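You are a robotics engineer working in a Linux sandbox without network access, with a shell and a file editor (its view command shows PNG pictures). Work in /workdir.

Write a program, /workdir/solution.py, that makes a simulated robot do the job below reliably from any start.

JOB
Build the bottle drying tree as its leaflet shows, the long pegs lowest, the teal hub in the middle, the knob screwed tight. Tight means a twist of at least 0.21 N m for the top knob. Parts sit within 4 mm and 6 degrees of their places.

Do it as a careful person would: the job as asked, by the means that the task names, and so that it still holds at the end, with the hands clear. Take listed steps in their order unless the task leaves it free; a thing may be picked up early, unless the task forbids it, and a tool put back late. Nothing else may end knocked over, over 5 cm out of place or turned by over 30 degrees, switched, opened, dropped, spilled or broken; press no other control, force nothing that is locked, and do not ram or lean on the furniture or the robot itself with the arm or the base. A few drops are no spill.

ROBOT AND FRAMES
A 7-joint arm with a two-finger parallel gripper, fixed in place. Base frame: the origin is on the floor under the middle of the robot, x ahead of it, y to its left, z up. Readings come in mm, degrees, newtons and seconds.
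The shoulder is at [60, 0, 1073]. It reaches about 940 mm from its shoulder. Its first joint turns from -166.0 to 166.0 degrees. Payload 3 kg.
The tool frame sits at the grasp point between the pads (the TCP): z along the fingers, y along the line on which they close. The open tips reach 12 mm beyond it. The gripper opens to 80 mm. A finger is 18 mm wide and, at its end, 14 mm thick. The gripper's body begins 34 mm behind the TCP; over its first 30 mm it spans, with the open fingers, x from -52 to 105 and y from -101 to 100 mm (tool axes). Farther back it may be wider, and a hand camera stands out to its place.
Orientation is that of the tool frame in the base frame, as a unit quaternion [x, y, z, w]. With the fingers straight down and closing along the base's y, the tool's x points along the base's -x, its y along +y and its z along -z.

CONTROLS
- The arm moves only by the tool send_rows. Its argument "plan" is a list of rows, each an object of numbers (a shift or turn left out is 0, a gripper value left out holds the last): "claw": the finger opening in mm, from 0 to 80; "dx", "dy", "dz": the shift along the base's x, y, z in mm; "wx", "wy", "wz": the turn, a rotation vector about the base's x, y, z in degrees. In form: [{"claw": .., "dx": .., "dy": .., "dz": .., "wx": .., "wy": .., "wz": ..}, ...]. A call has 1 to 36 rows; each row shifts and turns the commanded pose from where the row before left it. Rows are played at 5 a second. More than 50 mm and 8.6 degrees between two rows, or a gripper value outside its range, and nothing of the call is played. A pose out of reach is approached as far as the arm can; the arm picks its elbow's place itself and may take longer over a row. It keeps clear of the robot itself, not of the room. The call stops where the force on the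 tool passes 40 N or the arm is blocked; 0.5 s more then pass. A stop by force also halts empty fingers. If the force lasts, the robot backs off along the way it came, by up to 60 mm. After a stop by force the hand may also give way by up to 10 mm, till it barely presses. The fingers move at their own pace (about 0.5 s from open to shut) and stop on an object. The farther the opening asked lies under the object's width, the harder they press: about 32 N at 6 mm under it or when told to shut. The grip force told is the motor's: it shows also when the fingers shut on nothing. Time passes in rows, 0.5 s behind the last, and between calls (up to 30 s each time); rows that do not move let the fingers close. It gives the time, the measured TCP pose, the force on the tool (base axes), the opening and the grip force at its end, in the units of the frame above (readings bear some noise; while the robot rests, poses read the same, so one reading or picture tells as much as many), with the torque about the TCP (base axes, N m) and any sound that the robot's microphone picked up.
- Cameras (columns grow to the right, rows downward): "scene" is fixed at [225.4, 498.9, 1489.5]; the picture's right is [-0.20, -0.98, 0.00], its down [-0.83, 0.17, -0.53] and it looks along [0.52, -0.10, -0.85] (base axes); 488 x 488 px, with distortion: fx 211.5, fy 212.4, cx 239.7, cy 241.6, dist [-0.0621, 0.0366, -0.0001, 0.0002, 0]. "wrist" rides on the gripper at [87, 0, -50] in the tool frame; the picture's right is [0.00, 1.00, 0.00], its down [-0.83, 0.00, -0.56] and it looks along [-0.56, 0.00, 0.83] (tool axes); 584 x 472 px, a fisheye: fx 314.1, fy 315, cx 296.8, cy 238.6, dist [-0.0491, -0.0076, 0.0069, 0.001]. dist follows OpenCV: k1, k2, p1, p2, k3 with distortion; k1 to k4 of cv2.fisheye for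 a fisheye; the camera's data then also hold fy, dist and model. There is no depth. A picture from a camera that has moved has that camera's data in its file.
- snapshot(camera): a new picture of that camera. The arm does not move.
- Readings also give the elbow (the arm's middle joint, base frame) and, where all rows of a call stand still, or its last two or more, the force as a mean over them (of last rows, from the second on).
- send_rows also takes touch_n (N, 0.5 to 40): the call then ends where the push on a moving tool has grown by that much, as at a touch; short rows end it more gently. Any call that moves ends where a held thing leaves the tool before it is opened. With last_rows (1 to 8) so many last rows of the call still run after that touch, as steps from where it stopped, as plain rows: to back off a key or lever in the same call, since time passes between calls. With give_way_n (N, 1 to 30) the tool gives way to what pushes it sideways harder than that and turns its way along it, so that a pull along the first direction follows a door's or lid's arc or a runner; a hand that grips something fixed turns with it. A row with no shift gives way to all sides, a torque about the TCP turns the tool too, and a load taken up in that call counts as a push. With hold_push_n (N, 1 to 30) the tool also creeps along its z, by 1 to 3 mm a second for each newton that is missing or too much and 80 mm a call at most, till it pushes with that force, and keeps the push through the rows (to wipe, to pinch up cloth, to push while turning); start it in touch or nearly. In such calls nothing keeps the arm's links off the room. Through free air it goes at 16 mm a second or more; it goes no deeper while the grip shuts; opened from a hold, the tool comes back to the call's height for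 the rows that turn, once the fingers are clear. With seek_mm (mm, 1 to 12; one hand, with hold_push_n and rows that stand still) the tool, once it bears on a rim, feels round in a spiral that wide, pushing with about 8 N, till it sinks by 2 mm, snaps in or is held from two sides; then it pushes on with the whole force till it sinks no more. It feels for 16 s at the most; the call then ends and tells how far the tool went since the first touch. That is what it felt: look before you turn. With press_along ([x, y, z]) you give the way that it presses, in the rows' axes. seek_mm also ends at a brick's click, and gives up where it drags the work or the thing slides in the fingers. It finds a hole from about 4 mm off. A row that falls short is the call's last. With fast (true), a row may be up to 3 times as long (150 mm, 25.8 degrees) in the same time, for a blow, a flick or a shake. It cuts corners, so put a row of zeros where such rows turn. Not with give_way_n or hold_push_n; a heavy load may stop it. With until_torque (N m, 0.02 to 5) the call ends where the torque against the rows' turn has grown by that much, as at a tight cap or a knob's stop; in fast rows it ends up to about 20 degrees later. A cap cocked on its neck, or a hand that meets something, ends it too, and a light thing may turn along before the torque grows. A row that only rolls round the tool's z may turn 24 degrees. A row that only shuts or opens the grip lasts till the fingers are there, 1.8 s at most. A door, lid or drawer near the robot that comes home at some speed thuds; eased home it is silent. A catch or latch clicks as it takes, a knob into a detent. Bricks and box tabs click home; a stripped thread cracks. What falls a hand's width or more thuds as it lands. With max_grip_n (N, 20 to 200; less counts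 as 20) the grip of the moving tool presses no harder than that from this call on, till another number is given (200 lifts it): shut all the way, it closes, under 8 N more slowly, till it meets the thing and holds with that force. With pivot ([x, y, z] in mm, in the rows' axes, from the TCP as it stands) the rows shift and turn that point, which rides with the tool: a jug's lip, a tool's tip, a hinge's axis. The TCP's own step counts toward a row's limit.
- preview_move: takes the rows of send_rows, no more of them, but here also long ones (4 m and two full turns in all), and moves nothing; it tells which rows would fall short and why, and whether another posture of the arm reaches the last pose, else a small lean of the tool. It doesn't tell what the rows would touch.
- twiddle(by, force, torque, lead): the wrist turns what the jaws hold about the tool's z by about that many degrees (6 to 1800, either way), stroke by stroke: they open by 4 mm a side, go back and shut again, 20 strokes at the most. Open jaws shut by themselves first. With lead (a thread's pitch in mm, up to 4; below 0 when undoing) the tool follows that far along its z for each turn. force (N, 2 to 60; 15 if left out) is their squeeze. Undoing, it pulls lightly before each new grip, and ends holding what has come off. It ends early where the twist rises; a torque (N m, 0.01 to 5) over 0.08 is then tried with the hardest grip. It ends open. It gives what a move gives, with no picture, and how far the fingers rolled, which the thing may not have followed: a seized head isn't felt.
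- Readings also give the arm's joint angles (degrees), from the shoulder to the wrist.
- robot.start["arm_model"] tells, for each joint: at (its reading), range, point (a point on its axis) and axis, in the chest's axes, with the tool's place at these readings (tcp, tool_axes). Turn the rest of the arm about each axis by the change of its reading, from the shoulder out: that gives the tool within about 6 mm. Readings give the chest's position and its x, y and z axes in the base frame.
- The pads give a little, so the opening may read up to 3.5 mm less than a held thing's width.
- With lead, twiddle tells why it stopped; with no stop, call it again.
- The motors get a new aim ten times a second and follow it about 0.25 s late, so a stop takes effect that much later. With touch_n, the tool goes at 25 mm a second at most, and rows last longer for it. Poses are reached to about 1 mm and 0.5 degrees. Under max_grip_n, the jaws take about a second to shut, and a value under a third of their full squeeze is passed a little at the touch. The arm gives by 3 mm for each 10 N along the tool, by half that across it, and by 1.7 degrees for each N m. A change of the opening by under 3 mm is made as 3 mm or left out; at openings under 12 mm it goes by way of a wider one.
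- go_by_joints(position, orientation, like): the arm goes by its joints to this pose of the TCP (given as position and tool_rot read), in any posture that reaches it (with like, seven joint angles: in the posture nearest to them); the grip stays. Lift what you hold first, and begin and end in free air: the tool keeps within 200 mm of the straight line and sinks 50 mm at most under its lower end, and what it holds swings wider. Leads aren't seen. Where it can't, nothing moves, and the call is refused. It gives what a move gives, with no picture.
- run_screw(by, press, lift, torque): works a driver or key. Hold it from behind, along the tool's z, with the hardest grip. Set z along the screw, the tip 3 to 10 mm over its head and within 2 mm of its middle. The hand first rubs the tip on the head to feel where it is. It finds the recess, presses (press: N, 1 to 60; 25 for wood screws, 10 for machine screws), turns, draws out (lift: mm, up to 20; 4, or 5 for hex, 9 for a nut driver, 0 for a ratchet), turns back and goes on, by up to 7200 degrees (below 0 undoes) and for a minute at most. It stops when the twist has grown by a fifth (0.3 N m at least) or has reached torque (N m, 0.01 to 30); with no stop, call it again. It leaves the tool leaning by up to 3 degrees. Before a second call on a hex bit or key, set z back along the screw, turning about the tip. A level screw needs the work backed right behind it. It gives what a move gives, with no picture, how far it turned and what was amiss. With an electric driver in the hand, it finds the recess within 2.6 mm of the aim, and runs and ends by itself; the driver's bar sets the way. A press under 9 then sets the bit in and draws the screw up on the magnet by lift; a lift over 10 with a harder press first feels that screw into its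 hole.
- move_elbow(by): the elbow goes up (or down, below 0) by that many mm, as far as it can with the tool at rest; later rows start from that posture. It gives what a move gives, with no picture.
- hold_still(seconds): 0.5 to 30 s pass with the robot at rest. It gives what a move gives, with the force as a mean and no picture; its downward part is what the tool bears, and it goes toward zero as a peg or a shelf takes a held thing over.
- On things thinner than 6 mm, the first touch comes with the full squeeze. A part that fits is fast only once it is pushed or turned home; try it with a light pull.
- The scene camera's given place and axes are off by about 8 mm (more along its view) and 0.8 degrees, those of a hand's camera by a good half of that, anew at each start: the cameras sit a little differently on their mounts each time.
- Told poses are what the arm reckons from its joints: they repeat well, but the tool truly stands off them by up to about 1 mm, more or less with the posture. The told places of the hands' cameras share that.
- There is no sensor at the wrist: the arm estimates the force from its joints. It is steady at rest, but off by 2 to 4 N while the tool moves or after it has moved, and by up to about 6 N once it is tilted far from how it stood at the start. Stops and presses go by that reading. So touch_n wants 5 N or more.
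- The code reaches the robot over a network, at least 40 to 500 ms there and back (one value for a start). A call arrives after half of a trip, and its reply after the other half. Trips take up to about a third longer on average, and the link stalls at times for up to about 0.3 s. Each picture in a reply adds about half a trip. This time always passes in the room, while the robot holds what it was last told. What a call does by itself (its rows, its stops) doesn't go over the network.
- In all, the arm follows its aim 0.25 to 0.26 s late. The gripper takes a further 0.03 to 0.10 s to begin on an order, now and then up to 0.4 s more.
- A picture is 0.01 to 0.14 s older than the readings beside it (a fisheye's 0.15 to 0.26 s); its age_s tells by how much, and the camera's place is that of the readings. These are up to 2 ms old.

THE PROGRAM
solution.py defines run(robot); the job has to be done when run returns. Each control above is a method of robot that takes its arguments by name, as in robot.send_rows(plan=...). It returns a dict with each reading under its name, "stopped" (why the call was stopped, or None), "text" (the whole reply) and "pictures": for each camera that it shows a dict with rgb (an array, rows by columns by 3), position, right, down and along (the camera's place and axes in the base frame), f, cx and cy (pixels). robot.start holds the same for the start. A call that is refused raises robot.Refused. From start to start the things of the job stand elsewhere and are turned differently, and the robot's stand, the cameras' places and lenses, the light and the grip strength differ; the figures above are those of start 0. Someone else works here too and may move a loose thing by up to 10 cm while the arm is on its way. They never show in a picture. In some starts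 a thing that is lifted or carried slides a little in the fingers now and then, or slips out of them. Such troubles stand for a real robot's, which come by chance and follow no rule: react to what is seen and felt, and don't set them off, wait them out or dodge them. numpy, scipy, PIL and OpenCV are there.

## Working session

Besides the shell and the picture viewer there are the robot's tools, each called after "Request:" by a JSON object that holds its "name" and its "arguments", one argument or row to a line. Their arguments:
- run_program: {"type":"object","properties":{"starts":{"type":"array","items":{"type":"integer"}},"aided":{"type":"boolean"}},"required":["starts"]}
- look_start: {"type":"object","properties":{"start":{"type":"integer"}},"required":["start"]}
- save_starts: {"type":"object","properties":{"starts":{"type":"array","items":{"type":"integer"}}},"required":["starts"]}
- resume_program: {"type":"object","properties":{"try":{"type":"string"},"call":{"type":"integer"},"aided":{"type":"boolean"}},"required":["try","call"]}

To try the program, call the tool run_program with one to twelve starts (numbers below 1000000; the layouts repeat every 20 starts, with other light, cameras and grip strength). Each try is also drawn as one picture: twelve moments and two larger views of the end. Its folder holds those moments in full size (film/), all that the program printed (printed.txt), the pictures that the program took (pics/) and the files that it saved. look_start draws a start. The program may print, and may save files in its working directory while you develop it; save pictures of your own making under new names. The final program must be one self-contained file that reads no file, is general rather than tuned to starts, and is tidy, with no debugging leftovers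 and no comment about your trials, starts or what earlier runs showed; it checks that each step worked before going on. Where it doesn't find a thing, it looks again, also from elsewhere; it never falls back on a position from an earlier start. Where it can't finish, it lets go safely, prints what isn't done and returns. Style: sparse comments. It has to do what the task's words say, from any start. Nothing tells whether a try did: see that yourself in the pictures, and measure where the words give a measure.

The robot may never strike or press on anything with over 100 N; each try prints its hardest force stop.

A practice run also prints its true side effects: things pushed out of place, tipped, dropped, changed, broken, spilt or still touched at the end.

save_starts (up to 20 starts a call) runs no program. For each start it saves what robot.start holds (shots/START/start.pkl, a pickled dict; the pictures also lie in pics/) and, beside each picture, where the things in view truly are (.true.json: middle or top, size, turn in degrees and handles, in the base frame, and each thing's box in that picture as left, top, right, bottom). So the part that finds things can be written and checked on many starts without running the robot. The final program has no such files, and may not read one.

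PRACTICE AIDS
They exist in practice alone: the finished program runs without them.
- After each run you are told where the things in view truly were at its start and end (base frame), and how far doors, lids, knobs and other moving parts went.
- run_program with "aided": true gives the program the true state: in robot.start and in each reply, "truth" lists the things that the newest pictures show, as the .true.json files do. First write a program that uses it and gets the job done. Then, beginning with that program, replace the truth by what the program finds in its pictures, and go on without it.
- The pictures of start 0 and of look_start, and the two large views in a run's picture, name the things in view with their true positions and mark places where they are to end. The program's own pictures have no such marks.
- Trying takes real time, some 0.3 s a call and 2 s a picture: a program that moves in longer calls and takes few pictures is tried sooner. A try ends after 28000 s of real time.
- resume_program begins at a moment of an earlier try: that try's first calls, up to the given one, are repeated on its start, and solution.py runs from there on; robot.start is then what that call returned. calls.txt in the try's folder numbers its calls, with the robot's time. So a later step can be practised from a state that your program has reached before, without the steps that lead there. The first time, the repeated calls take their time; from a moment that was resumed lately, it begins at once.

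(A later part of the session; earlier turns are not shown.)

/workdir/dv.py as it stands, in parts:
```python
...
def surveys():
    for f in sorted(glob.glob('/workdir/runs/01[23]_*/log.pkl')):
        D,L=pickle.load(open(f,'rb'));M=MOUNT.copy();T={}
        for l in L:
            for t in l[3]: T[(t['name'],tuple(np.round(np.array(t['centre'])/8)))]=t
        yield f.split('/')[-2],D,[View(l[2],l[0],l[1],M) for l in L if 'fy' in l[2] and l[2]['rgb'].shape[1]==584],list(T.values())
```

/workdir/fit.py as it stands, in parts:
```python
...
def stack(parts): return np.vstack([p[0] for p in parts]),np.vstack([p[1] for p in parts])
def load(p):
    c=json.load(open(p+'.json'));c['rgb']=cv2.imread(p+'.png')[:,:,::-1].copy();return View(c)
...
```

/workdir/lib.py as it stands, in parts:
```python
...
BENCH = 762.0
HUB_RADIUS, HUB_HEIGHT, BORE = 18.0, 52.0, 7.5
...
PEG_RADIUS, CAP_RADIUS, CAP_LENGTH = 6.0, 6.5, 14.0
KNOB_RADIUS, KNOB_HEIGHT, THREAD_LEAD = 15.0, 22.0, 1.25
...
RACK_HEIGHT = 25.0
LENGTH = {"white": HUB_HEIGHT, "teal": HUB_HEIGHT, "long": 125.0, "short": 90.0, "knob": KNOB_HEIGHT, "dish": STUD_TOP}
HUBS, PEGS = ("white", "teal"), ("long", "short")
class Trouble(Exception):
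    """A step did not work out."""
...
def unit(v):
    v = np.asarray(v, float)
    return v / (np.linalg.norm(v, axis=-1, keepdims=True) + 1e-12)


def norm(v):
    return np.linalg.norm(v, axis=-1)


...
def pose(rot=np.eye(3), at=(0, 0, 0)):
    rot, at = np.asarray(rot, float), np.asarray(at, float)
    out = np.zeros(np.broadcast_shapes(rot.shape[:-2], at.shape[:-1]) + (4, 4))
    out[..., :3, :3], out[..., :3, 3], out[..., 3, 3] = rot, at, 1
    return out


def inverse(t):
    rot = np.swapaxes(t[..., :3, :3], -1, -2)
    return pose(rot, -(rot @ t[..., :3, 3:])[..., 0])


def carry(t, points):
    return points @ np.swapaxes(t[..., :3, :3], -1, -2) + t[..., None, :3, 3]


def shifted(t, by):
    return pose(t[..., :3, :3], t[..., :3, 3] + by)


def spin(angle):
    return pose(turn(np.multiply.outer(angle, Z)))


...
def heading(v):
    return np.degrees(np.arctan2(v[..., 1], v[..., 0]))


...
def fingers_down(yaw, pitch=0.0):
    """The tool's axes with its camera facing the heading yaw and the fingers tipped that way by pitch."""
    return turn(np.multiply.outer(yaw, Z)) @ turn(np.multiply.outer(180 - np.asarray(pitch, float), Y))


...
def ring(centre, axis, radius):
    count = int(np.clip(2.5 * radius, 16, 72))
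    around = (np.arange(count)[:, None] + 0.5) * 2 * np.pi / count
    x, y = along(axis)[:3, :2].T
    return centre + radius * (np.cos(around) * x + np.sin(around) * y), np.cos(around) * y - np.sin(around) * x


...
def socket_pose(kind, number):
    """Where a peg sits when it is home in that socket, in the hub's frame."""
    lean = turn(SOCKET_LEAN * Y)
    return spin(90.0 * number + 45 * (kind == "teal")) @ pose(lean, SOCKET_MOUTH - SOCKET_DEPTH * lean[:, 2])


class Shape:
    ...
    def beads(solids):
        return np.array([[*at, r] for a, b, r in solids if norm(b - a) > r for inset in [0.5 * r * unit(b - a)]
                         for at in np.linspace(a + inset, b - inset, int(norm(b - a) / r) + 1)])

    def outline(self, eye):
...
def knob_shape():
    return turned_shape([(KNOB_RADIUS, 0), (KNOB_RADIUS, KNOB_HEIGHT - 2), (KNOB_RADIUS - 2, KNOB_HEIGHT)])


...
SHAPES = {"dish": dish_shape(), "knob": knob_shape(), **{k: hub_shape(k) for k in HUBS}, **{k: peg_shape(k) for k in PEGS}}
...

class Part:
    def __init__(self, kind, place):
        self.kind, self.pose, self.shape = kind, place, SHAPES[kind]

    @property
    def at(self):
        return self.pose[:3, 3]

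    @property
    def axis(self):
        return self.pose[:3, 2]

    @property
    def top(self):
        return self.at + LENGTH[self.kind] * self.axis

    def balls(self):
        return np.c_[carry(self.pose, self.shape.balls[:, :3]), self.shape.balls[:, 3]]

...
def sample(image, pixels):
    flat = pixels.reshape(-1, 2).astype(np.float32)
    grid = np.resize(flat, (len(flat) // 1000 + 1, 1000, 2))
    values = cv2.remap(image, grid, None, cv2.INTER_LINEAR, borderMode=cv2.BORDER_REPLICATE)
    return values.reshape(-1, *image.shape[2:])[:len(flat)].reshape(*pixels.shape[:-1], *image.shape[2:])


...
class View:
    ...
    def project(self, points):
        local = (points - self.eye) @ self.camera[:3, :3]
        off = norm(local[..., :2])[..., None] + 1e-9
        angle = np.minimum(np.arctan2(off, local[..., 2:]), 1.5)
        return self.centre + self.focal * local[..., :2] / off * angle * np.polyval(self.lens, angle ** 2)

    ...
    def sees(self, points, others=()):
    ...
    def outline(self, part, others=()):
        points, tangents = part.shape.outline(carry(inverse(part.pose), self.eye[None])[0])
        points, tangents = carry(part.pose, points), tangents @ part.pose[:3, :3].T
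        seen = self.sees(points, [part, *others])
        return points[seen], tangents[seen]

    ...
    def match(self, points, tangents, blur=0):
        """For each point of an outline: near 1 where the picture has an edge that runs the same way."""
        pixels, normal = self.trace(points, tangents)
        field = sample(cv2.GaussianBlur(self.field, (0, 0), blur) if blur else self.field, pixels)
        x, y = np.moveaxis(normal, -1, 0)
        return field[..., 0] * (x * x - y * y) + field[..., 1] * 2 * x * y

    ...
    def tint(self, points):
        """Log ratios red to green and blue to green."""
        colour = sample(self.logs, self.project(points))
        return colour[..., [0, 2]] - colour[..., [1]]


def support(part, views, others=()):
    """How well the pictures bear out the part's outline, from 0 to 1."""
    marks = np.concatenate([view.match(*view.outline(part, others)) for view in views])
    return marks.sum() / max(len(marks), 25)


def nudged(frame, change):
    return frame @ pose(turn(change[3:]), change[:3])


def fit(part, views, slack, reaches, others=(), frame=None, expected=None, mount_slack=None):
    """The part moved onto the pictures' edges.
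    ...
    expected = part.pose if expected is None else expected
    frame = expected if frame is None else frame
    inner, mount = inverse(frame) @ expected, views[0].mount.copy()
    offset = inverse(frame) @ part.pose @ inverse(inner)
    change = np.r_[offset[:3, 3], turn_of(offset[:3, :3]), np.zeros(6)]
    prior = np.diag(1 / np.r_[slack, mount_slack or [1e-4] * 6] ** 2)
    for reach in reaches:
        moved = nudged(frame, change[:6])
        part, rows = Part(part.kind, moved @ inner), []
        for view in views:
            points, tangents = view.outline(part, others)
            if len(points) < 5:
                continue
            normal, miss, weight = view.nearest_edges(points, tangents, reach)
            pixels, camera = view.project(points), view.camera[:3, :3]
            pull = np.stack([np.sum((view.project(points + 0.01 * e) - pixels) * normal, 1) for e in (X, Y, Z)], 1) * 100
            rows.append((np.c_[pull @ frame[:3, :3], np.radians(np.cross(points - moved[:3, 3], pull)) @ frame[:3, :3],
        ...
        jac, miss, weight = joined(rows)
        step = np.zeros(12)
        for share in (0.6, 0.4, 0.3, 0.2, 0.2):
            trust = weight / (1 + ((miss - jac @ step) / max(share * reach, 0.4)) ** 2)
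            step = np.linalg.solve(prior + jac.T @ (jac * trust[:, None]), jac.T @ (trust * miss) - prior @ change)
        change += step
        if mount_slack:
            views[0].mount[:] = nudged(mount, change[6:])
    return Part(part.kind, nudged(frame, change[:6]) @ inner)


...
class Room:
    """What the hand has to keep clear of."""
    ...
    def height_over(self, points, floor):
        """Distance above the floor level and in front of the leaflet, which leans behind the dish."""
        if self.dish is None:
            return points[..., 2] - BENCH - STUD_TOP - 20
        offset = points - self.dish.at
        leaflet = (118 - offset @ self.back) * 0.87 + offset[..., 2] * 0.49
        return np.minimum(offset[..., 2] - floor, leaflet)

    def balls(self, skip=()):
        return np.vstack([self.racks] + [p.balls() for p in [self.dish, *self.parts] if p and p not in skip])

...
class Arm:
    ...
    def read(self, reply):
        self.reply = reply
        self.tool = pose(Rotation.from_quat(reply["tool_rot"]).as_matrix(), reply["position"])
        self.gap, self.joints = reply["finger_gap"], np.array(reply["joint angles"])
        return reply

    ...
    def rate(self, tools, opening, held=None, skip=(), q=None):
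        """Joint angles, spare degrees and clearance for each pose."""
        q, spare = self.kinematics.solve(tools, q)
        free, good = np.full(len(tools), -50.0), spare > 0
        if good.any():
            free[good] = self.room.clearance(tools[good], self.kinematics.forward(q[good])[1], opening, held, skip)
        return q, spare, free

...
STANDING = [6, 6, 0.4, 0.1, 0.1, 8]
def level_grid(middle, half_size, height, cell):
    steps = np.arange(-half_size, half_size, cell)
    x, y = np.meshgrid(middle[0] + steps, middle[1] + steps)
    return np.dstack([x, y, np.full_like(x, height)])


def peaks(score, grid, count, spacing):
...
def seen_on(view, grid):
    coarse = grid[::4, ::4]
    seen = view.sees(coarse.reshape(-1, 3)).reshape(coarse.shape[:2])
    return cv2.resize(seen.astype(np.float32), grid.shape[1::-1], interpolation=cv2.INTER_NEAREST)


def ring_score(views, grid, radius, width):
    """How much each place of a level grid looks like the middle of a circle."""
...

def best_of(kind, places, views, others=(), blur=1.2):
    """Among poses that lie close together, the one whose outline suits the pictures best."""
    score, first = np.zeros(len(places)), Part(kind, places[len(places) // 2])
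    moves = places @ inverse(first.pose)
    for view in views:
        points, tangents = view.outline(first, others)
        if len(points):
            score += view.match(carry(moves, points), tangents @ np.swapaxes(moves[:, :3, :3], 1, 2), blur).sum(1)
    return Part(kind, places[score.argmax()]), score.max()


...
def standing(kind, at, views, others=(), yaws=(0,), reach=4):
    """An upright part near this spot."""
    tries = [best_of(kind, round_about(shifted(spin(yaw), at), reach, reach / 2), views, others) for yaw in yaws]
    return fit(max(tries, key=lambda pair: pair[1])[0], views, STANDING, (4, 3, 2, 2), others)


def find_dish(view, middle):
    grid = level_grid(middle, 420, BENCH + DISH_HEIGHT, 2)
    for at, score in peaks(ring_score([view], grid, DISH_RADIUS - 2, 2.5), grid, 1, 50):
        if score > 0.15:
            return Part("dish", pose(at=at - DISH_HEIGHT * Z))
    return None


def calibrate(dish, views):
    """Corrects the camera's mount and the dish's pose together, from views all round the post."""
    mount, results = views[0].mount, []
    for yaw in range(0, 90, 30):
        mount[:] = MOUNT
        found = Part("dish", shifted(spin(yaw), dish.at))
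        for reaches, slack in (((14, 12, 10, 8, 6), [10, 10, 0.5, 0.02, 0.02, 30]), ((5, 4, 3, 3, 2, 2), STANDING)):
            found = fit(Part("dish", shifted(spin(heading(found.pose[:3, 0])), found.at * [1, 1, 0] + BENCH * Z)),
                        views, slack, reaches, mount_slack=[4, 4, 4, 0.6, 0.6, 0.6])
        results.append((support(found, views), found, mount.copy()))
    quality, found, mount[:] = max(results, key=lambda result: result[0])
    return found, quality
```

View /workdir/pics/a.png

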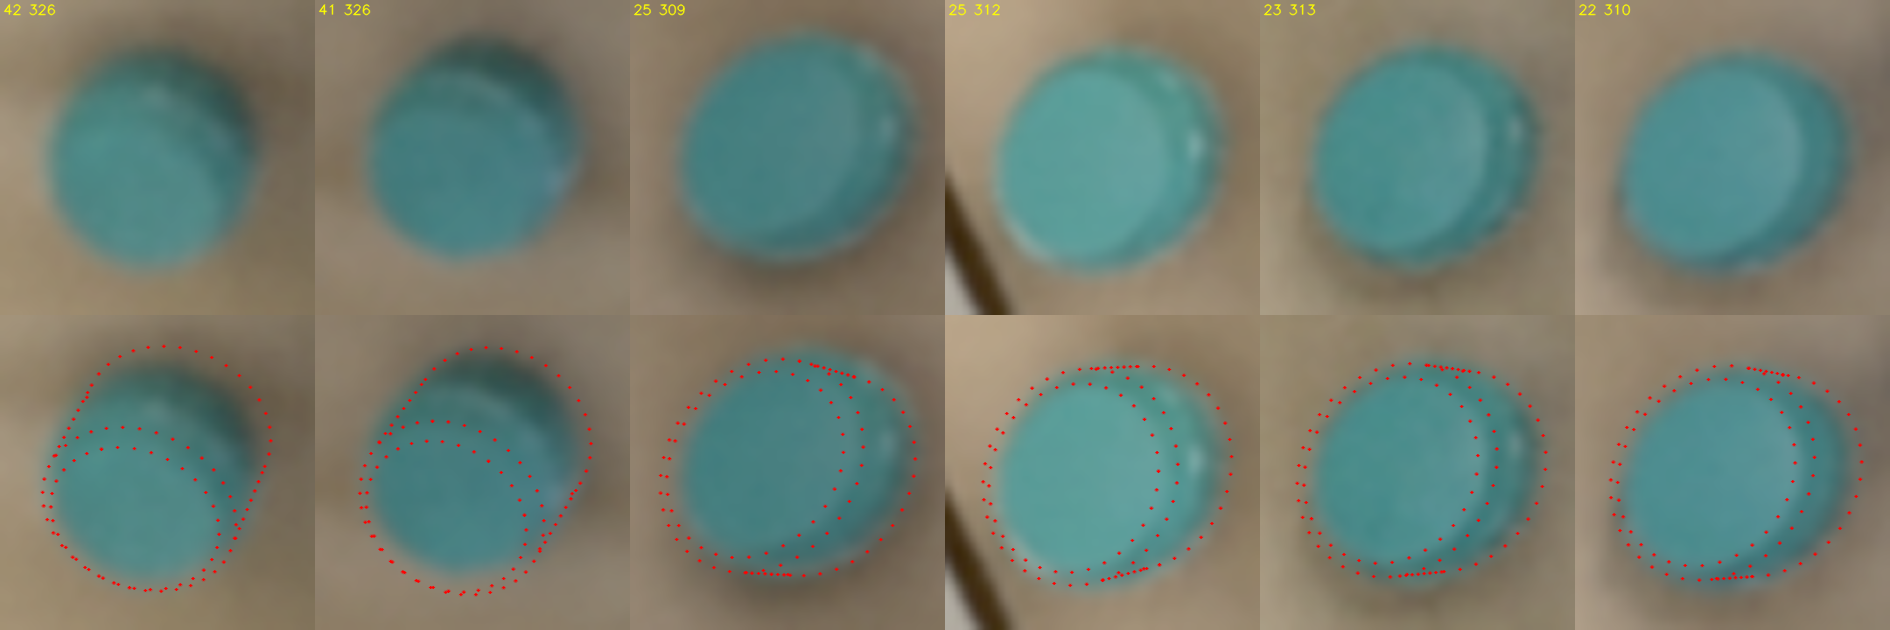

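```bash
cd /workdir && python3 - <<'EOF'
s=open('src/b_shapes.py').read()
s=s.replace("[(KNOB_RADIUS, 0), (KNOB_RADIUS, KNOB_HEIGHT - 2), (KNOB_RADIUS - 2, KNOB_HEIGHT)]","[(13, 0), (KNOB_RADIUS, 3), (KNOB_RADIUS, 14), (12.5, KNOB_HEIGHT)]")
open('src/b_shapes.py','w').write(s)
s=open('src/c_vision.py').read()
s=s.replace('''        colour = sample(self.logs, self.project(points))
''','''        colour = np.log(sample(self.image, self.project(points)) + 6)
''')
open('src/c_vision.py','w').write(s)
s=open('src/e_finding.py').read()
s=s.replace("mount_slack=[4, 4, 4, 0.6, 0.6, 0.6]","mount_slack=[6, 6, 6, 0.6, 0.6, 0.6]")
s+='''

def board_tint(views, dish):
    spots = np.vstack([ring(dish.at, Z, radius)[0] for radius in (100, 110, 120, 135, 150)])
    return np.median(np.vstack([view.tint(spots[view.sees(spots)]) for view in views]), 0)


def colour_share(kind, views, points, board, seen):
    """The share of the views in which each point has the colour of that kind of part (a peg's cap)."""
    total = weight = 0
    for view, counts in zip(views, seen):
        red, blue = np.moveaxis(view.tint(points) - board, -1, 0)
        strength = {"long": blue - 0.45, "short": -blue - 0.25, "white": np.minimum(blue + 0.02, red + 0.55)}
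        total = total + counts * np.clip(strength.get(kind, -red - 0.35) / 0.25, 0, 1)
        weight = weight + counts
    return total / np.maximum(weight, 1e-3)


def coloured(part, views, board, others=()):
    """How much of a part's top has the colour it should have."""
    inset = {"white": 13, "teal": 13, "knob": 8}.get(part.kind, 2)
    points = ring(part.top - (6 * part.axis if part.kind in PEGS else 0), part.axis, inset)[0]
    return colour_share(part.kind, views, points, board, [view.sees(points, others) for view in views]).mean()


def colour_spots(kind, views, grid, board, radius, count):
    seen = [seen_on(view, grid) * (330 / norm(grid - view.eye)) ** 2 for view in views]
    share = (colour_share(kind, views, grid, board, seen) ** 2).astype(np.float32)
    size = radius / norm(grid[0, 1] - grid[0, 0])
    return peaks(cv2.GaussianBlur(share, (0, 0), size / 2) - cv2.GaussianBlur(share, (0, 0), 1.5 * size), grid, count, 20)


def find_standing(kind, count, views, room, board, known):
    """Up to count upright parts of a kind that stand apart from the known ones, the clearest first."""
    height = LENGTH[kind] - {"knob": 8, "long": 6, "short": 6}.get(kind, 0)
    grid = level_grid(room.dish.at - 50 * room.back, 450, BENCH + height, 2)
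    if kind in HUBS:
        spots = peaks(ring_score(views, grid, HUB_RADIUS, 1.5), grid, 12, 20)
    else:
        spots = colour_spots(kind, views, grid, board, KNOB_RADIUS if kind == "knob" else CAP_RADIUS, 2 * count + 4)
    found = []
    for at, score in spots:
        at = at - height * Z
        taken = room.dish.balls()[-1:], *(part.balls() for part in known + [pair[1] for pair in found])
        crowded = any((norm(balls[:, :2] - at[:2]) - balls[:, 3]).min() < 5 for balls in taken)
        if score < 0.1 or crowded or room.height_over(at + 10 * Z, -99) < 0:
            continue
        near = [view for view in views if view.sees((at + height * Z)[None])[0]]
        near = sorted(near, key=lambda view: norm(view.eye - at))[:3]
        if not near or coloured(Part(kind, pose(at=at)), near, board) < 0.4:
            continue
        part = standing(kind, at, near, yaws=range(0, 90, 8) if kind in HUBS else (0,))
        found.append((support(part, near), part, score, coloured(part, near, board)))
    found.sort(key=lambda pair: -pair[0])
    return found
'''
open('src/e_finding.py','w').write(s)
EOF
cat src/[a-z]_*.py > lib.py
cat > t7.py <<'EOF'
from dv import *
cal=pickle.load(open('cal.pkl','rb'))
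for name,D,V,T in surveys():
    V[0].mount[:]=cal[name][1];room=Room();room.dish=Part('dish',cal[name][0]);room.back=unit([1,1,0]);W=V[6:]
    board=board_tint(V[1:6],room.dish);known=[];t0=time.time();print(name)
    for kind,n,nm in (('teal',1,'hub'),('white',2,'hub'),('knob',1,'knob'),('long',4,'long'),('short',8,'short')):
        F=find_standing(kind,n,W,room,board,known);known+=[f[1] for f in F[:n]]
        def err(p):
            t=min([t for t in T if nm in t['name']],key=lambda t:norm(t['centre'][:2]-p.at[:2]));return norm(t['centre'][:2]-p.at[:2]),(heading(p.pose[:3,0])-t['yaw']+45)%90-45
        E=np.array([err(f[1]) for f in F[:n]]);G=np.array([(f[0],f[2],f[3]) for f in F[:n]])
        print('  ',kind,len(F),'err %.1f'%E[:,0].max(),E[:,1].round(1) if nm=='hub' else '','min',G.min(0),'| rest',[np.array((f[0],f[2],f[3])) for f in F[n:n+2]])
    print('   t',round(time.time()-t0,1))
EOF
python3 t7.py
```

```text
012_start19
   teal 1 err 0.8 [-0.2] min [0.81 0.69 1.  ] | rest []
   white 7 err 1.0 [-0.   0.2] min [0.67 0.7  1.  ] | rest [array([0.2 , 0.31, 0.79]), array([0.14, 0.26, 0.81])]Traceback (most recent call last):
  File "/workdir/t7.py", line 7, in <module>
    F=find_standing(kind,n,W,room,board,known);known+=[f[1] for f in F[:n]]
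  File "/workdir/lib.py", line 720, in find_standing
    taken = room.dish.balls()[-1:], *(part.balls() for part in known + [pair[1] for pair in found])
            ^^^^^^^^^^^^^^^^^^^^^^^^^^^^^^^^^^^^^^^^^^^^^^^^^^^^^^^^^^^^^^^^^^^^^^^^^^^^^^^^^^^^^^^
  File "/workdir/lib.py", line 720, in <genexpr>
    taken = room.dish.balls()[-1:], *(part.balls() for part in known + [pair[1] for pair in found])
                                      ~~~~~~~~~~^^
  File "/workdir/lib.py", line 276, in balls
    return np.c_[carry(self.pose, self.shape.balls[:, :3]), self.shape.balls[:, 3]]
                                  ~~~~~~~~~~~~~~~~^^^^^^^
IndexError: too many indices for array: array is 1-dimensional, but 2 were indexed
```

```bash
cd /workdir && sed -i 's/if norm(b - a) > r for inset/if norm(b - a) > 0.7 * r for inset/' src/b_shapes.py && cat src/[a-z]_*.py > lib.py && python3 t7.py
```

```text
012_start19
   teal 1 err 0.8 [-0.2] min [0.81 0.69 1.  ] | rest []
   white 7 err 1.0 [-0.   0.2] min [0.67 0.7  1.  ] | rest [array([0.2 , 0.31, 0.79]), array([0.14, 0.26, 0.81])]
   knob 1 err 0.0  min [0.81 0.66 1.  ] | rest []
   long 7 err 0.9  min [0.55 0.61 0.96] | rest [array([-0.01,  0.33,  0.43]), array([-0.07,  0.31,  0.66])]
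   short 20 err 115.2  min [0.31 0.29 0.8 ] | rest [array([0.27, 0.19, 0.61]), array([0.25, 0.61, 1.  ])]
   t 2.7
012_start6
   teal 1 err 0.2 [-0.1] min [0.76 0.62 1.  ] | rest []
   white 7 err 1.1 [-0.2 -0.3] min [0.7  0.74 1.  ] | rest [array([0.2 , 0.29, 0.84]), array([0.11, 0.27, 0.89])]
   knob 2 err 1.2  min [0.74 0.66 0.99] | rest [array([0.12, 0.54, 1.  ])]
   long 8 err 1.4  min [0.5  0.63 0.99] | rest [array([0.07, 0.35, 0.68]), array([0.01, 0.43, 1.  ])]
   short 20 err 96.7  min [0.3  0.31 0.76] | rest [array([0.27, 0.41, 0.97]), array([0.26, 0.6 , 1.  ])]
   t 2.6
013_start21
   teal 1 err 0.9 [-0.2] min [0.71 0.67 1.  ] | rest []
   white 8 err 1.9 [0.3 0.3] min [0.71 0.8  1.  ] | rest [array([0.2 , 0.27, 0.77]), array([0.16, 0.23, 0.84])]
   knob 2 err 0.4  min [0.76 0.66 1.  ] | rest [array([0.22, 0.62, 1.  ])]
   long 6 err 3.7  min [0.4  0.62 1.  ] | rest [array([0.04, 0.29, 0.02]), array([-0.03,  0.42,  1.  ])]
   short 20 err 486.3  min [0.29 0.27 0.7 ] | rest [array([0.26, 0.59, 1.  ]), array([0.24, 0.28, 0.69])]
   t 2.6
013_start22
   teal 1 err 1.0 [0.3] min [0.72 0.71 1.  ] | rest []
   white 7 err 0.8 [0.4 0.3] min [0.69 0.81 1.  ] | rest [array([0.23, 0.27, 0.47]), array([0.17, 0.27, 0.83])]
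   knob 2 err 0.0  min [0.8  0.66 0.99] | rest [array([0.17, 0.6 , 1.  ])]
   long 7 err 1.5  min [0.47 0.61 1.  ] | rest [array([-0.05,  0.49,  0.62]), array([-0.05,  0.38,  0.41])]
   short 20 err 483.0  min [0.32 0.3  0.76] | rest [array([0.26, 0.62, 1.  ]), array([0.22, 0.33, 0.83])]
   t 2.5
013_start24
   teal 1 err 1.4 [-0.] min [0.8  0.68 1.  ] | rest []
   white 9 err 1.1 [-0.2 -0.2] min [0.66 0.74 1.  ] | rest [array([0.21, 0.28, 0.76]), array([0.16, 0.27, 0.77])]
   knob 2 err 1.6  min [0.79 0.66 0.98] | rest [array([0.19, 0.67, 1.  ])]
   long 6 err 1.7  min [0.52 0.55 0.96] | rest [array([-0.  ,  0.45,  0.95]), array([-0.06,  0.36,  1.  ])]
   short 20 err 114.0  min [0.29 0.34 0.84] | rest [array([0.28, 0.61, 1.  ]), array([0.2 , 0.26, 0.95])]
   t 2.7
013_start27
   teal 1 err 0.5 [-0.1] min [0.77 0.64 1.  ] | rest []
   white 8 err 1.1 [-0.3 -0. ] min [0.63 0.74 1.  ] | rest [array([0.2 , 0.31, 0.8 ]), array([0.17, 0.24, 0.85])]
   knob 1 err 1.4  min [0.79 0.66 0.99] | rest []
   long 6 err 1.7  min [0.55 0.56 0.97] | rest [array([-0.02,  0.33,  0.79]), array([-0.07,  0.42,  0.99])]
   short 20 err 113.4  min [0.28 0.38 0.92] | rest [array([0.22, 0.6 , 1.  ]), array([0.22, 0.27, 0.7 ])]
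   t 2.6
013_start28
   teal 1 err 0.3 [-0.] min [0.75 0.72 1.  ] | rest []
   white 9 err 1.0 [-0.2 -0.1] min [0.72 0.75 1.  ] | rest [array([0.21, 0.26, 0.46]), array([0.17, 0.25, 0.9 ])]
   knob 2 err 0.3  min [0.73 0.63 0.99] | rest [array([0.24, 0.48, 1.  ])]
   long 7 err 0.9  min [0.52 0.63 0.99] | rest [array([-0.02,  0.45,  0.13]), array([-0.11,  0.41,  1.  ])]
   short 20 err 485.1  min [0.34 0.29 0.75] | rest [array([0.31, 0.37, 0.84]), array([0.3 , 0.24, 0.64])]
   t 2.9
013_start31
   teal 1 err 1.3 [0.6] min [0.75 0.69 1.  ] | rest []
   white 8 err 1.9 [-0.2  0.1] min [0.75 0.73 1.  ] | rest [array([0.14, 0.26, 0.87]), array([0.13, 0.23, 1.  ])]
   knob 2 err 1.6  min [0.8  0.66 1.  ] | rest [array([0.17, 0.52, 1.  ])]
   long 7 err 2.2  min [0.5  0.63 0.99] | rest [array([-0.04,  0.32,  0.5 ]), array([-0.05,  0.44,  1.  ])]
   short 20 err 112.3  min [0.31 0.39 0.88] | rest [array([0.31, 0.3 , 0.77]), array([0.26, 0.61, 1.  ])]
   t 2.9
013_start32
   teal 1 err 0.7 [-0.2] min [0.81 0.72 1.  ] | rest []
   white 9 err 0.7 [-0.2 -0.1] min [0.72 0.78 1.  ] | rest [array([0.22, 0.28, 0.82]), array([0.16, 0.27, 0.84])]
   knob 2 err 0.8  min [0.81 0.66 1.  ] | rest [array([0.14, 0.53, 1.  ])]
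   long 7 err 1.7  min [0.53 0.63 0.99] | rest [array([-0.04,  0.3 ,  0.36]), array([-0.08,  0.43,  1.  ])]
   short 20 err 111.9  min [0.32 0.35 0.84] | rest [array([0.25, 0.25, 0.9 ]), array([0.23, 0.6 , 1.  ])]
   t 3.0
013_start35
   teal 1 err 0.5 [0.] min [0.81 0.69 1.  ] | rest []
   white 7 err 1.9 [-0.   0.6] min [0.68 0.75 1.  ] | rest [array([0.23, 0.29, 0.73]), array([0.15, 0.29, 1.  ])]
   knob 1 err 1.7  min [0.79 0.66 0.99] | rest []
   long 8 err 1.4  min [0.54 0.61 1.  ] | rest [array([0.04, 0.21, 0.63]), array([-0.02,  0.33,  0.46])]
   short 20 err 112.1  min [0.32 0.25 0.63] | rest [array([0.29, 0.59, 1.  ]), array([0.28, 0.61, 1.  ])]
   t 2.5
013_start37
   teal 1 err 0.9 [0.4] min [0.79 0.66 1.  ] | rest []
   white 7 err 1.3 [ 0.2 -0.3] min [0.68 0.7  0.99] | rest [array([0.22, 0.28, 0.69]), array([0.19, 0.26, 0.89])]
   knob 2 err 0.2  min [0.64 0.63 0.81] | rest [array([0.19, 0.63, 1.  ])]
   long 5 err 0.5  min [0.55 0.6  0.97] | rest [array([-0.08,  0.5 ,  1.  ])]
   short 20 err 112.7  min [0.39 0.33 0.8 ] | rest [array([0.32, 0.22, 0.83]), array([0.3 , 0.59, 1.  ])]
   t 2.6
013_start38
   teal 1 err 1.3 [0.2] min [0.71 0.64 1.  ] | rest []
   white 8 err 0.7 [-0.  1.] min [0.66 0.77 1.  ] | rest [array([0.19, 0.29, 0.92]), array([0.15, 0.27, 0.81])]
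   knob 1 err 0.9  min [0.75 0.66 1.  ] | rest []
   long 8 err 1.3  min [0.53 0.57 0.98] | rest [array([0.06, 0.21, 0.13]), array([-0.1,  0.4,  1. ])]
   short 19 err 115.4  min [0.29 0.4  0.94] | rest [array([0.28, 0.61, 1.  ]), array([0.22, 0.26, 0.7 ])]
   t 2.7
```

```bash
cd /workdir && python3 - <<'EOF'
s=open('src/b_shapes.py').read()
s=s.replace('''class Part:
    def __init__(self, kind, place):
        self.kind, self.pose, self.shape = kind, place, SHAPES[kind]
''','''class Part:
    """A thing at a pose; sunk is how much of its foot is hidden in a hole."""

    def __init__(self, kind, place, sunk=0.0):
        self.kind, self.pose, self.sunk, self.shape = kind, place, sunk, SHAPES[kind]

    def placed(self, place):
        return Part(self.kind, place, self.sunk)
''')
open('src/b_shapes.py','w').write(s)
s=open('src/c_vision.py').read()
s=s.replace('''        points, tangents = carry(part.pose, points), tangents @ part.pose[:3, :3].T
        seen = self.sees(points, [part, *others])
''','''        bare = points[:, 2] >= part.sunk - 0.01
        points, tangents = carry(part.pose, points), tangents @ part.pose[:3, :3].T
        seen = bare & self.sees(points, [part, *others])
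''')
s=s.replace("part, rows = Part(part.kind, moved @ inner), []","part, rows = part.placed(moved @ inner), []").replace("return Part(part.kind, nudged(frame, change[:6]) @ inner)","return part.placed(nudged(frame, change[:6]) @ inner)")
open('src/c_vision.py','w').write(s)
s=open('src/e_finding.py').read()
a=s.index('def best_of');b=s.index('def find_dish')
s=s[:a]+'''def best_of(part, places, views, others=(), weights=1.0):
    """Among poses near the part's own, the one whose outline suits the pictures best, and its score."""
    score, moves = np.zeros(len(places)), places @ inverse(part.pose)
    for view in views:
        points, tangents = view.outline(part, others)
        if len(points):
            score += view.match(carry(moves, points), tangents @ np.swapaxes(moves[:, :3, :3], 1, 2), 1.2).sum(1)
    score = np.maximum(score, 1) * weights
    return part.placed(places[score.argmax()]), score.max()


def lattice(*axes):
    return np.stack(np.meshgrid(*axes, indexing="ij"), -1).reshape(-1, len(axes)).astype(float)


def settle(part, views, others=(), yaws=(0,), reach=4):
    """An upright part fitted near where it is thought to be."""
    steps = np.linspace(-reach, reach, 2 * int(reach / 1.5) + 1)
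    tries = [best_of(turned, shifted(turned.pose, lattice(steps, steps, [0])), views, others)
             for yaw in yaws for turned in [part.placed(part.pose @ spin(yaw))]]
    return fit(max(tries, key=lambda pair: pair[1])[0], views, STANDING, (4, 3, 2, 2), others)


'''+s[b:]
a=s.index('def find_standing')
s=s[:a]+'''def is_there(part, views, board, others=()):
    return support(part, views, others) > (0.22 if part.kind in PEGS else 0.38) and coloured(part, views, board, others) > 0.45


def find_standing(kind, views, room, board):
    """Upright parts of a kind that stand apart from those the room knows, the clearest first."""
    height = LENGTH[kind] - {"knob": 8, "long": 6, "short": 6}.get(kind, 0)
    grid = level_grid(room.dish.at - 50 * room.back, 460, BENCH + height, 2)
    if kind in HUBS:
        spots = peaks(ring_score(views, grid, HUB_RADIUS, 1.5), grid, 8, 20)
    else:
        spots = colour_spots(kind, views, grid, board, KNOB_RADIUS if kind == "knob" else CAP_RADIUS, 14)
    found = []
    for top, score in spots:
        part = Part(kind, pose(at=top - height * Z), RACK_HEIGHT * (kind in PEGS))
        taken = np.vstack([room.dish.balls()[-1:]] + [other.balls() for other in room.parts + found])
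        crowded = (norm(taken[:, :2] - top[:2]) - taken[:, 3]).min() < 5
        near = sorted((view for view in views if view.sees(top[None])[0]), key=lambda view: norm(view.eye - top))[:3]
        if score < (0.25 if kind in HUBS else 0.42) or crowded or not near or room.height_over(part.at, -99) < 0:
            continue
        part = settle(part, near, yaws=range(0, 90, 8) if kind in HUBS else (0,))
        if is_there(part, near, board):
            found.append(part)
    return found
'''
open('src/e_finding.py','w').write(s)
EOF
cat src/[a-z]_*.py > lib.py
cat > t7.py <<'EOF'
from dv import *
cal=pickle.load(open('cal.pkl','rb'))
for name,D,V,T in surveys():
    V[0].mount[:]=cal[name][1];room=Room();room.dish=Part('dish',cal[name][0]);room.back=unit([1,1,0]);W=V[6:]
    board=board_tint(V[1:6],room.dish);t0=time.time();o=name
    for kind,n,nm in (('teal',1,'hub'),('white',2,'hub'),('knob',1,'knob'),('long',4,'long'),('short',8,'short')):
        F=find_standing(kind,W,room,board);room.parts+=F[:n]
        E=[min(norm(t['centre'][:2]-p.at[:2]) for t in T if nm in t['name']) for p in F]
        o+=' | %s %d err %.1f s %.2f'%(kind,len(F),max(E[:n]),min(support(p,W) for p in F[:n]))
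    print(o,round(time.time()-t0,1))
EOF
python3 t7.py
cat > src/f_planning.py <<'EOF'


# ---------------------------------------------------------------- choosing grips

WIDTH = {"white": 2 * HUB_RADIUS, "teal": 2 * HUB_RADIUS, "long": 2 * PEG_RADIUS, "short": 2 * PEG_RADIUS,
         "knob": 2 * KNOB_RADIUS}
STAND_OFF, LIFT = 50.0, 45.0


def open_width(kind):
    return WIDTH[kind] + 22


def backed(tools, by=STAND_OFF):
    return shifted(tools, -by * tools[..., :3, 2])


def symmetries(kind):
    return spin(np.arange(0.0, 360, 90 if kind in HUBS else 15))


def grips_for(kind):
    """Tool poses in the part's frame, each with a cost."""
    if kind in HUBS:
        options = [(0, 9, 0), (20, 9, 6), (-20, 9, 6), (-56, 14, 6), (-63, 14, 6)]
    elif kind == "knob":
        options = [(0, 7.5, 0)]
    else:
        options = [(pitch, min(34, (28 - 6.5 * abs(np.sin(np.radians(pitch)))) / np.cos(np.radians(pitch))) - less,
                    abs(pitch + 10) / 8 + 25 * (-70 < pitch < -45) + 2 * less)
                   for pitch in (-62, -50, -42, -32, -20, -10, 0, 12, 24, 36, 48) for less in (0, 5)]
    between_sockets = 45 * (kind == "white")
    return [(pose(fingers_down(between_sockets, pitch), (LENGTH[kind] - depth) * Z), cost) for pitch, depth, cost in options]


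def effort(arm, stations, opening, skip=()):
    """Joint angles at the first of the stations, and a cost for passing them all (inf: impossible)."""
    q, spare, free = arm.rate(stations[0], opening, skip=skip)
    for tools in stations[1:]:
        good = (spare > 0) & (free > 2)
        if good.any():
            _, also_spare, also_free = arm.rate(tools[good], opening, skip=skip, q=q[good])
            spare[good], free[good] = np.minimum(spare[good], also_spare), np.minimum(free[good], also_free)
    cost = 30 * np.exp(-np.maximum(spare, 0) / 8) + 60 * np.exp(-np.maximum(free - 2, 0) / 4)
    return q, np.where((spare > 0) & (free > 2), cost, np.inf)


class Seat:
    """Where a part belongs. It goes in along its z from a point entry higher, and may be let go at one of the stops."""

    def __init__(self, kind, place, entry, stops=(0.0,)):
        self.kind, self.pose, self.entry, self.stops = kind, place, entry, np.array(stops, float)

    def ways_in(self, arm, grip):
        """For each turn of the part: its pose when home, the stop to let go at, joint angles and cost."""
        homes = self.pose @ symmetries(self.kind)
        axis, stops = self.pose[:3, 2], np.tile(self.stops, len(homes))
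        tools = np.repeat(homes @ grip, len(self.stops), 0)
        last, hover = shifted(tools, np.outer(stops, axis)), shifted(tools, (self.entry + 10) * axis)
        halfway = shifted(last, (hover - last)[:, :3, 3] / 2)
        q, cost = effort(arm, [last, hover, halfway, backed(last), backed(last, 25)], open_width(self.kind) + 8)
        return np.repeat(homes, len(self.stops), 0), stops, q, cost + 0.6 * stops


def ways_to_take(arm, part, grip):
    places = part.pose @ symmetries(part.kind)
    tools = places @ grip
    stations = [tools, backed(tools), backed(tools, 22), shifted(tools, LIFT * Z)]
    q, cost = effort(arm, stations, open_width(part.kind), [part])
    return places, q, cost + 0.01 * abs(q - arm.joints).sum(1)


def choose(arm, parts, seats):
    """The hardest seat, with the part, its turned pose and the grip that fill it most easily."""
    best = {}
    for grip, liking in grips_for(seats[0].kind):
        ins = {seat: seat.ways_in(arm, grip)[2:] for seat in seats}
        if all(np.isinf(cost).all() for _, cost in ins.values()):
            continue
        for part in parts:
            places, q_take, take = ways_to_take(arm, part, grip)
            for seat, (q_put, put) in ins.items():
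                cost = liking + take + (put + 0.03 * abs(q_take[:, None] - q_put).sum(2)).min(1)
                if cost.min() < best.get(seat, [np.inf])[0]:
                    best[seat] = cost.min(), seat, part, places[cost.argmin()], grip
    if not best:
        raise Trouble(f"no way to take a {NAME[seats[0].kind]} to its place")
    return max(best.values(), key=lambda plan: plan[0])
EOF
sed -i 's/^HUBS, PEGS = .*/&\nNAME = {"white": "white hub", "teal": "teal hub", "long": "long peg", "short": "short peg", "knob": "knob"}\nTIERS = ("white", "long"), ("teal", "short"), ("white", "short")/' src/a_base.py
cat src/[a-z]_*.py > lib.py
cat > t8.py <<'EOF'
from dv import *
class Fake: pass
def world(i):
    r=Fake();r.start=pickle.load(open(f'shots/{i}/start.pkl','rb'));T={}
    for cam in ['scene','wrist']:
        for t in json.load(open(f'shots/{i}/pics/000_{cam}.true.json'))['things']: T[(t['name'],tuple(t['centre']))]=t
    room=Room();arm=Arm(r,room)
    for t in T.values():
        k={'long peg':'long','short peg':'short','top knob':'knob'}.get(t['name']) or ('teal' if t['size'][0]<80 else 'white')
        room.parts.append(Part(k,shifted(spin(t['yaw']),np.r_[t['centre'][:2],762])))
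    room.dish=Part('dish',shifted(spin(45.),np.mean([p.at for p in room.parts if p.kind=='long'],0)+[237,-169,0]));room.back=unit([1,1,0])
    room.racks=np.array([[*(p.at+10*Z),23] for p in room.parts if p.kind in PEGS]);return room,arm
for i in map(int,sys.argv[1:]):
    room,arm=world(i);loose=list(room.parts);o='%d r%.0f'%(i,norm((room.dish.at-arm.kinematics.shoulder)[:2]));t0=time.time()
    def do(seats):
        global o
        kind=seats[0].kind;c,seat,part,place,grip=choose(arm,[p for p in loose if p.kind==kind],seats);loose.remove(part);room.parts.remove(part)
        h,s,q,cc=seat.ways_in(arm,grip);room.parts.append(Part(kind,seat.pose));seats.remove(seat)
        o+=' %s%.0f:%.0f'%('|' if kind not in PEGS else '',np.degrees(np.arctan2(-grip[2,0],-grip[2,2])),c)+('(%d)'%s[cc.argmin()] if kind in HUBS else '')
    try:
        for l,(hk,pk) in enumerate(TIERS):
            hp=shifted(room.dish.pose,(22+52*l)*Z);e=190-22-52*l;do([Seat(hk,hp,e,np.arange(0,e-30,6))])
            S=[Seat(pk,hp@socket_pose(hk,n),24) for n in range(4)]
            while S: do(S)
        do([Seat('knob',shifted(room.dish.pose,178*Z),12)])
    except Trouble as e: o+=' FAIL '+str(e)
    print(o,'t%.0f'%(time.time()-t0),flush=True)
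EOF
export OMP_NUM_THREADS=1; (timeout 550 python3 t8.py 6 11 19 > a.txt &  timeout 550 python3 t8.py 15 7 0 > b.txt; wait); cat a.txt b.txt
```

```text
012_start19 | teal 1 err 0.8 s 0.80 | white 2 err 1.0 s 0.64 | knob 1 err 0.0 s 0.77 | long 4 err 0.9 s 0.60 | short 8 err 1.3 s 0.45 3.1
012_start6 | teal 1 err 0.2 s 0.76 | white 2 err 1.1 s 0.65 | knob 1 err 1.2 s 0.70 | long 4 err 1.4 s 0.59 | short 8 err 1.9 s 0.42 2.9
013_start21 | teal 1 err 0.9 s 0.69 | white 2 err 1.9 s 0.67 | knob 1 err 0.4 s 0.74 | long 4 err 4.1 s 0.50 | short 8 err 3.3 s 0.32 3.3
013_start22 | teal 1 err 1.0 s 0.68 | white 2 err 0.8 s 0.64 | knob 1 err 0.0 s 0.75 | long 4 err 1.5 s 0.56 | short 8 err 2.5 s 0.42 3.0
013_start24 | teal 1 err 1.4 s 0.78 | white 2 err 1.1 s 0.62 | knob 1 err 1.6 s 0.75 | long 4 err 1.6 s 0.62 | short 8 err 2.5 s 0.48 3.0
013_start27 | teal 1 err 0.5 s 0.72 | white 2 err 1.1 s 0.58 | knob 1 err 1.4 s 0.74 | long 4 err 1.6 s 0.64 | short 8 err 2.3 s 0.41 3.3
013_start28 | teal 1 err 0.3 s 0.72 | white 2 err 1.0 s 0.68 | knob 1 err 0.3 s 0.71 | long 4 err 0.7 s 0.63 | short 8 err 0.9 s 0.44 3.7
013_start31 | teal 1 err 1.3 s 0.72 | white 2 err 1.9 s 0.68 | knob 1 err 1.6 s 0.76 | long 4 err 2.2 s 0.58 | short 8 err 1.9 s 0.45 3.6
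013_start32 | teal 1 err 0.7 s 0.79 | white 2 err 0.7 s 0.67 | knob 1 err 0.8 s 0.77 | long 4 err 1.5 s 0.60 | short 8 err 0.9 s 0.42 3.6
013_start35 | teal 1 err 0.5 s 0.78 | white 2 err 1.9 s 0.62 | knob 1 err 1.7 s 0.76 | long 4 err 1.5 s 0.63 | short 8 err 2.0 s 0.45 3.6
013_start37 | teal 1 err 0.9 s 0.77 | white 2 err 1.3 s 0.65 | knob 1 err 0.2 s 0.66 | long 4 err 0.6 s 0.61 | short 8 err 1.3 s 0.54 3.5
013_start38 | teal 1 err 1.3 s 0.66 | white 2 err 0.7 s 0.60 | knob 1 err 0.9 s 0.73 | long 4 err 1.3 s 0.64 | short 8 err 1.8 s 0.45 3.5
6 r729 |0:73(108) 48:56 -32:15 12:13 -20:11 |0:54(54) -32:49 -20:34 -10:18 -10:9 |-20:24(0) -42:37 -10:12 -32:9 -10:6 FAIL no way to take a knob to its place t45
11 r715 |0:73(108) -42:42 -32:17 -10:9 -10:6 |0:48(54) -32:31 24:29 -20:16 -32:16 |-20:20(0) -42:28 -32:16 -10:10 -10:11 FAIL no way to take a knob to its place t45
19 r515 |-20:78(108) -32:23 24:14 -10:7 -10:5 |-20:59(54) -10:14 -10:10 -10:10 -10:8 |-20:16(0) -32:17 -20:10 -20:9 -20:7 |0:81 t48
15 r720 |0:79(108) -42:45 -42:15 -20:11 -20:10 |-20:48(54) -32:36 24:36 -10:16 0:12 |0:18(6) -42:25 -20:16 -20:10 -10:8 |0:65 t45
7 r523 |0:75(108) -32:20 24:14 -10:7 -10:4 |-20:55(54) -20:15 -10:10 -10:13 -10:9 |-20:15(0) -32:16 -20:11 -20:11 -20:8 |0:76 t49
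0 r713 |0:73(108) -42:40 -32:17 0:8 -10:6 |0:49(54) -32:29 24:32 -20:15 -32:18 |0:13(6) -42:27 -32:17 -10:9 -10:9 |0:62 t45
```

```bash
cd /workdir && sed -n '1,/^for i in map/p' t8.py | head -n -1 > w8.py && cat > t9.py <<'EOF'
from w8 import *
for i in (6,11):
    room,arm=world(i);k=[p for p in room.parts if p.kind=='knob'][0];room.parts=[k]
    g=grips_for('knob')[0][0];T=k.pose@symmetries('knob')@g
    q,s,f=arm.rate(T,52,skip=[k]);print(s[::2],f[::2],q[0])
for i in (6,19):
    room,arm=world(i)
    for g,c in grips_for('white')[3:]:
        for p in [p for p in room.parts if p.kind=='white']:
            q,s,f=arm.rate(p.pose@symmetries('white')@g,58,skip=[p]);print('take',s,f)
        for st in (48,66):
            q,s,f=arm.rate(shifted(room.dish.pose,(22+st)*Z)@symmetries('white')@g,66);print('put',st,s,f,q[:,5])
EOF
python3 t9.py
```

```text
[ 17.17  17.02  16.93  16.92  16.99  17.12  17.29 -11.88  -6.09  17.54  17.47  17.33] [  2.5    2.5  -12.69 -14.46  -9.83 -18.06 -21.75 -50.   -50.   -14.46  -9.83   2.5 ] [45.03 65.08  0.   59.17  0.03 55.8  -2.96]
[  5.69   5.85   6.03   6.17   6.24   6.22   6.12  -5.62 -12.38   5.63   5.55   5.58] [  2.5    2.5    2.5   -7.51  -7.95   2.5  -13.8  -50.   -50.    -7.51  -7.95   2.5 ] [30.44 71.22  0.   47.69 -0.03 61.12  3.45]
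take [ -90.    -90.     13.63 -107.77] [-50.  -50.  -43.4 -50. ]
take [  29.77  -90.     43.14 -139.68] [-25.38 -50.    -7.45 -50.  ]
put 48 [ -90.     33.69 -109.8   -90.  ] [-50.     6.28 -50.   -50.  ] [120.86  49.69  29.68 110.91]
put 66 [ -90.     33.93 -107.55  -90.  ] [-50.     6.58 -50.   -50.  ] [122.04  49.93  29.29 111.99]
take [ -90.    -90.     11.83 -121.63] [-50.   -50.   -50.75 -50.  ]
take [  24.17  -90.     39.05 -144.8 ] [-35.65 -50.   -15.16 -50.  ]
put 48 [ -90.     27.85 -119.22  -90.  ] [-50.     4.31 -50.   -50.  ] [125.54  54.95  36.27 115.31]
put 66 [ -90.     28.7  -117.34  -90.  ] [-50.    10.48 -50.   -50.  ] [126.69  55.02  35.65 116.32]
take [  42.45   15.33   33.66 -142.69] [ -7.89  -7.89 -42.4  -50.  ]
take [  39.32   50.29   26.34 -154.46] [-25.03 -43.96  -7.45 -50.  ]
put 48 [50.55 16.    0.16 53.85] [6.28 6.28 6.28 6.28] [97.77 47.27 41.29 92.  ]
put 66 [51.51 17.74  2.07 55.71] [6.58 6.58 6.58 6.58] [99.27 46.95 40.34 93.44]
take [  38.46   -5.23   30.79 -146.75] [-20.81 -50.   -49.82 -50.  ]
take [  42.76   45.39   28.07 -156.62] [-35.3  -50.92 -15.16 -50.  ]
put 48 [45.42 12.75 -3.15 49.51] [  4.31   4.31 -50.     4.31] [105.61  54.97  49.8   99.27]
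put 66 [45.75 14.03 -1.78 51.41] [ 10.48  10.48 -50.    10.48] [106.96  54.52  48.71 100.57]
```

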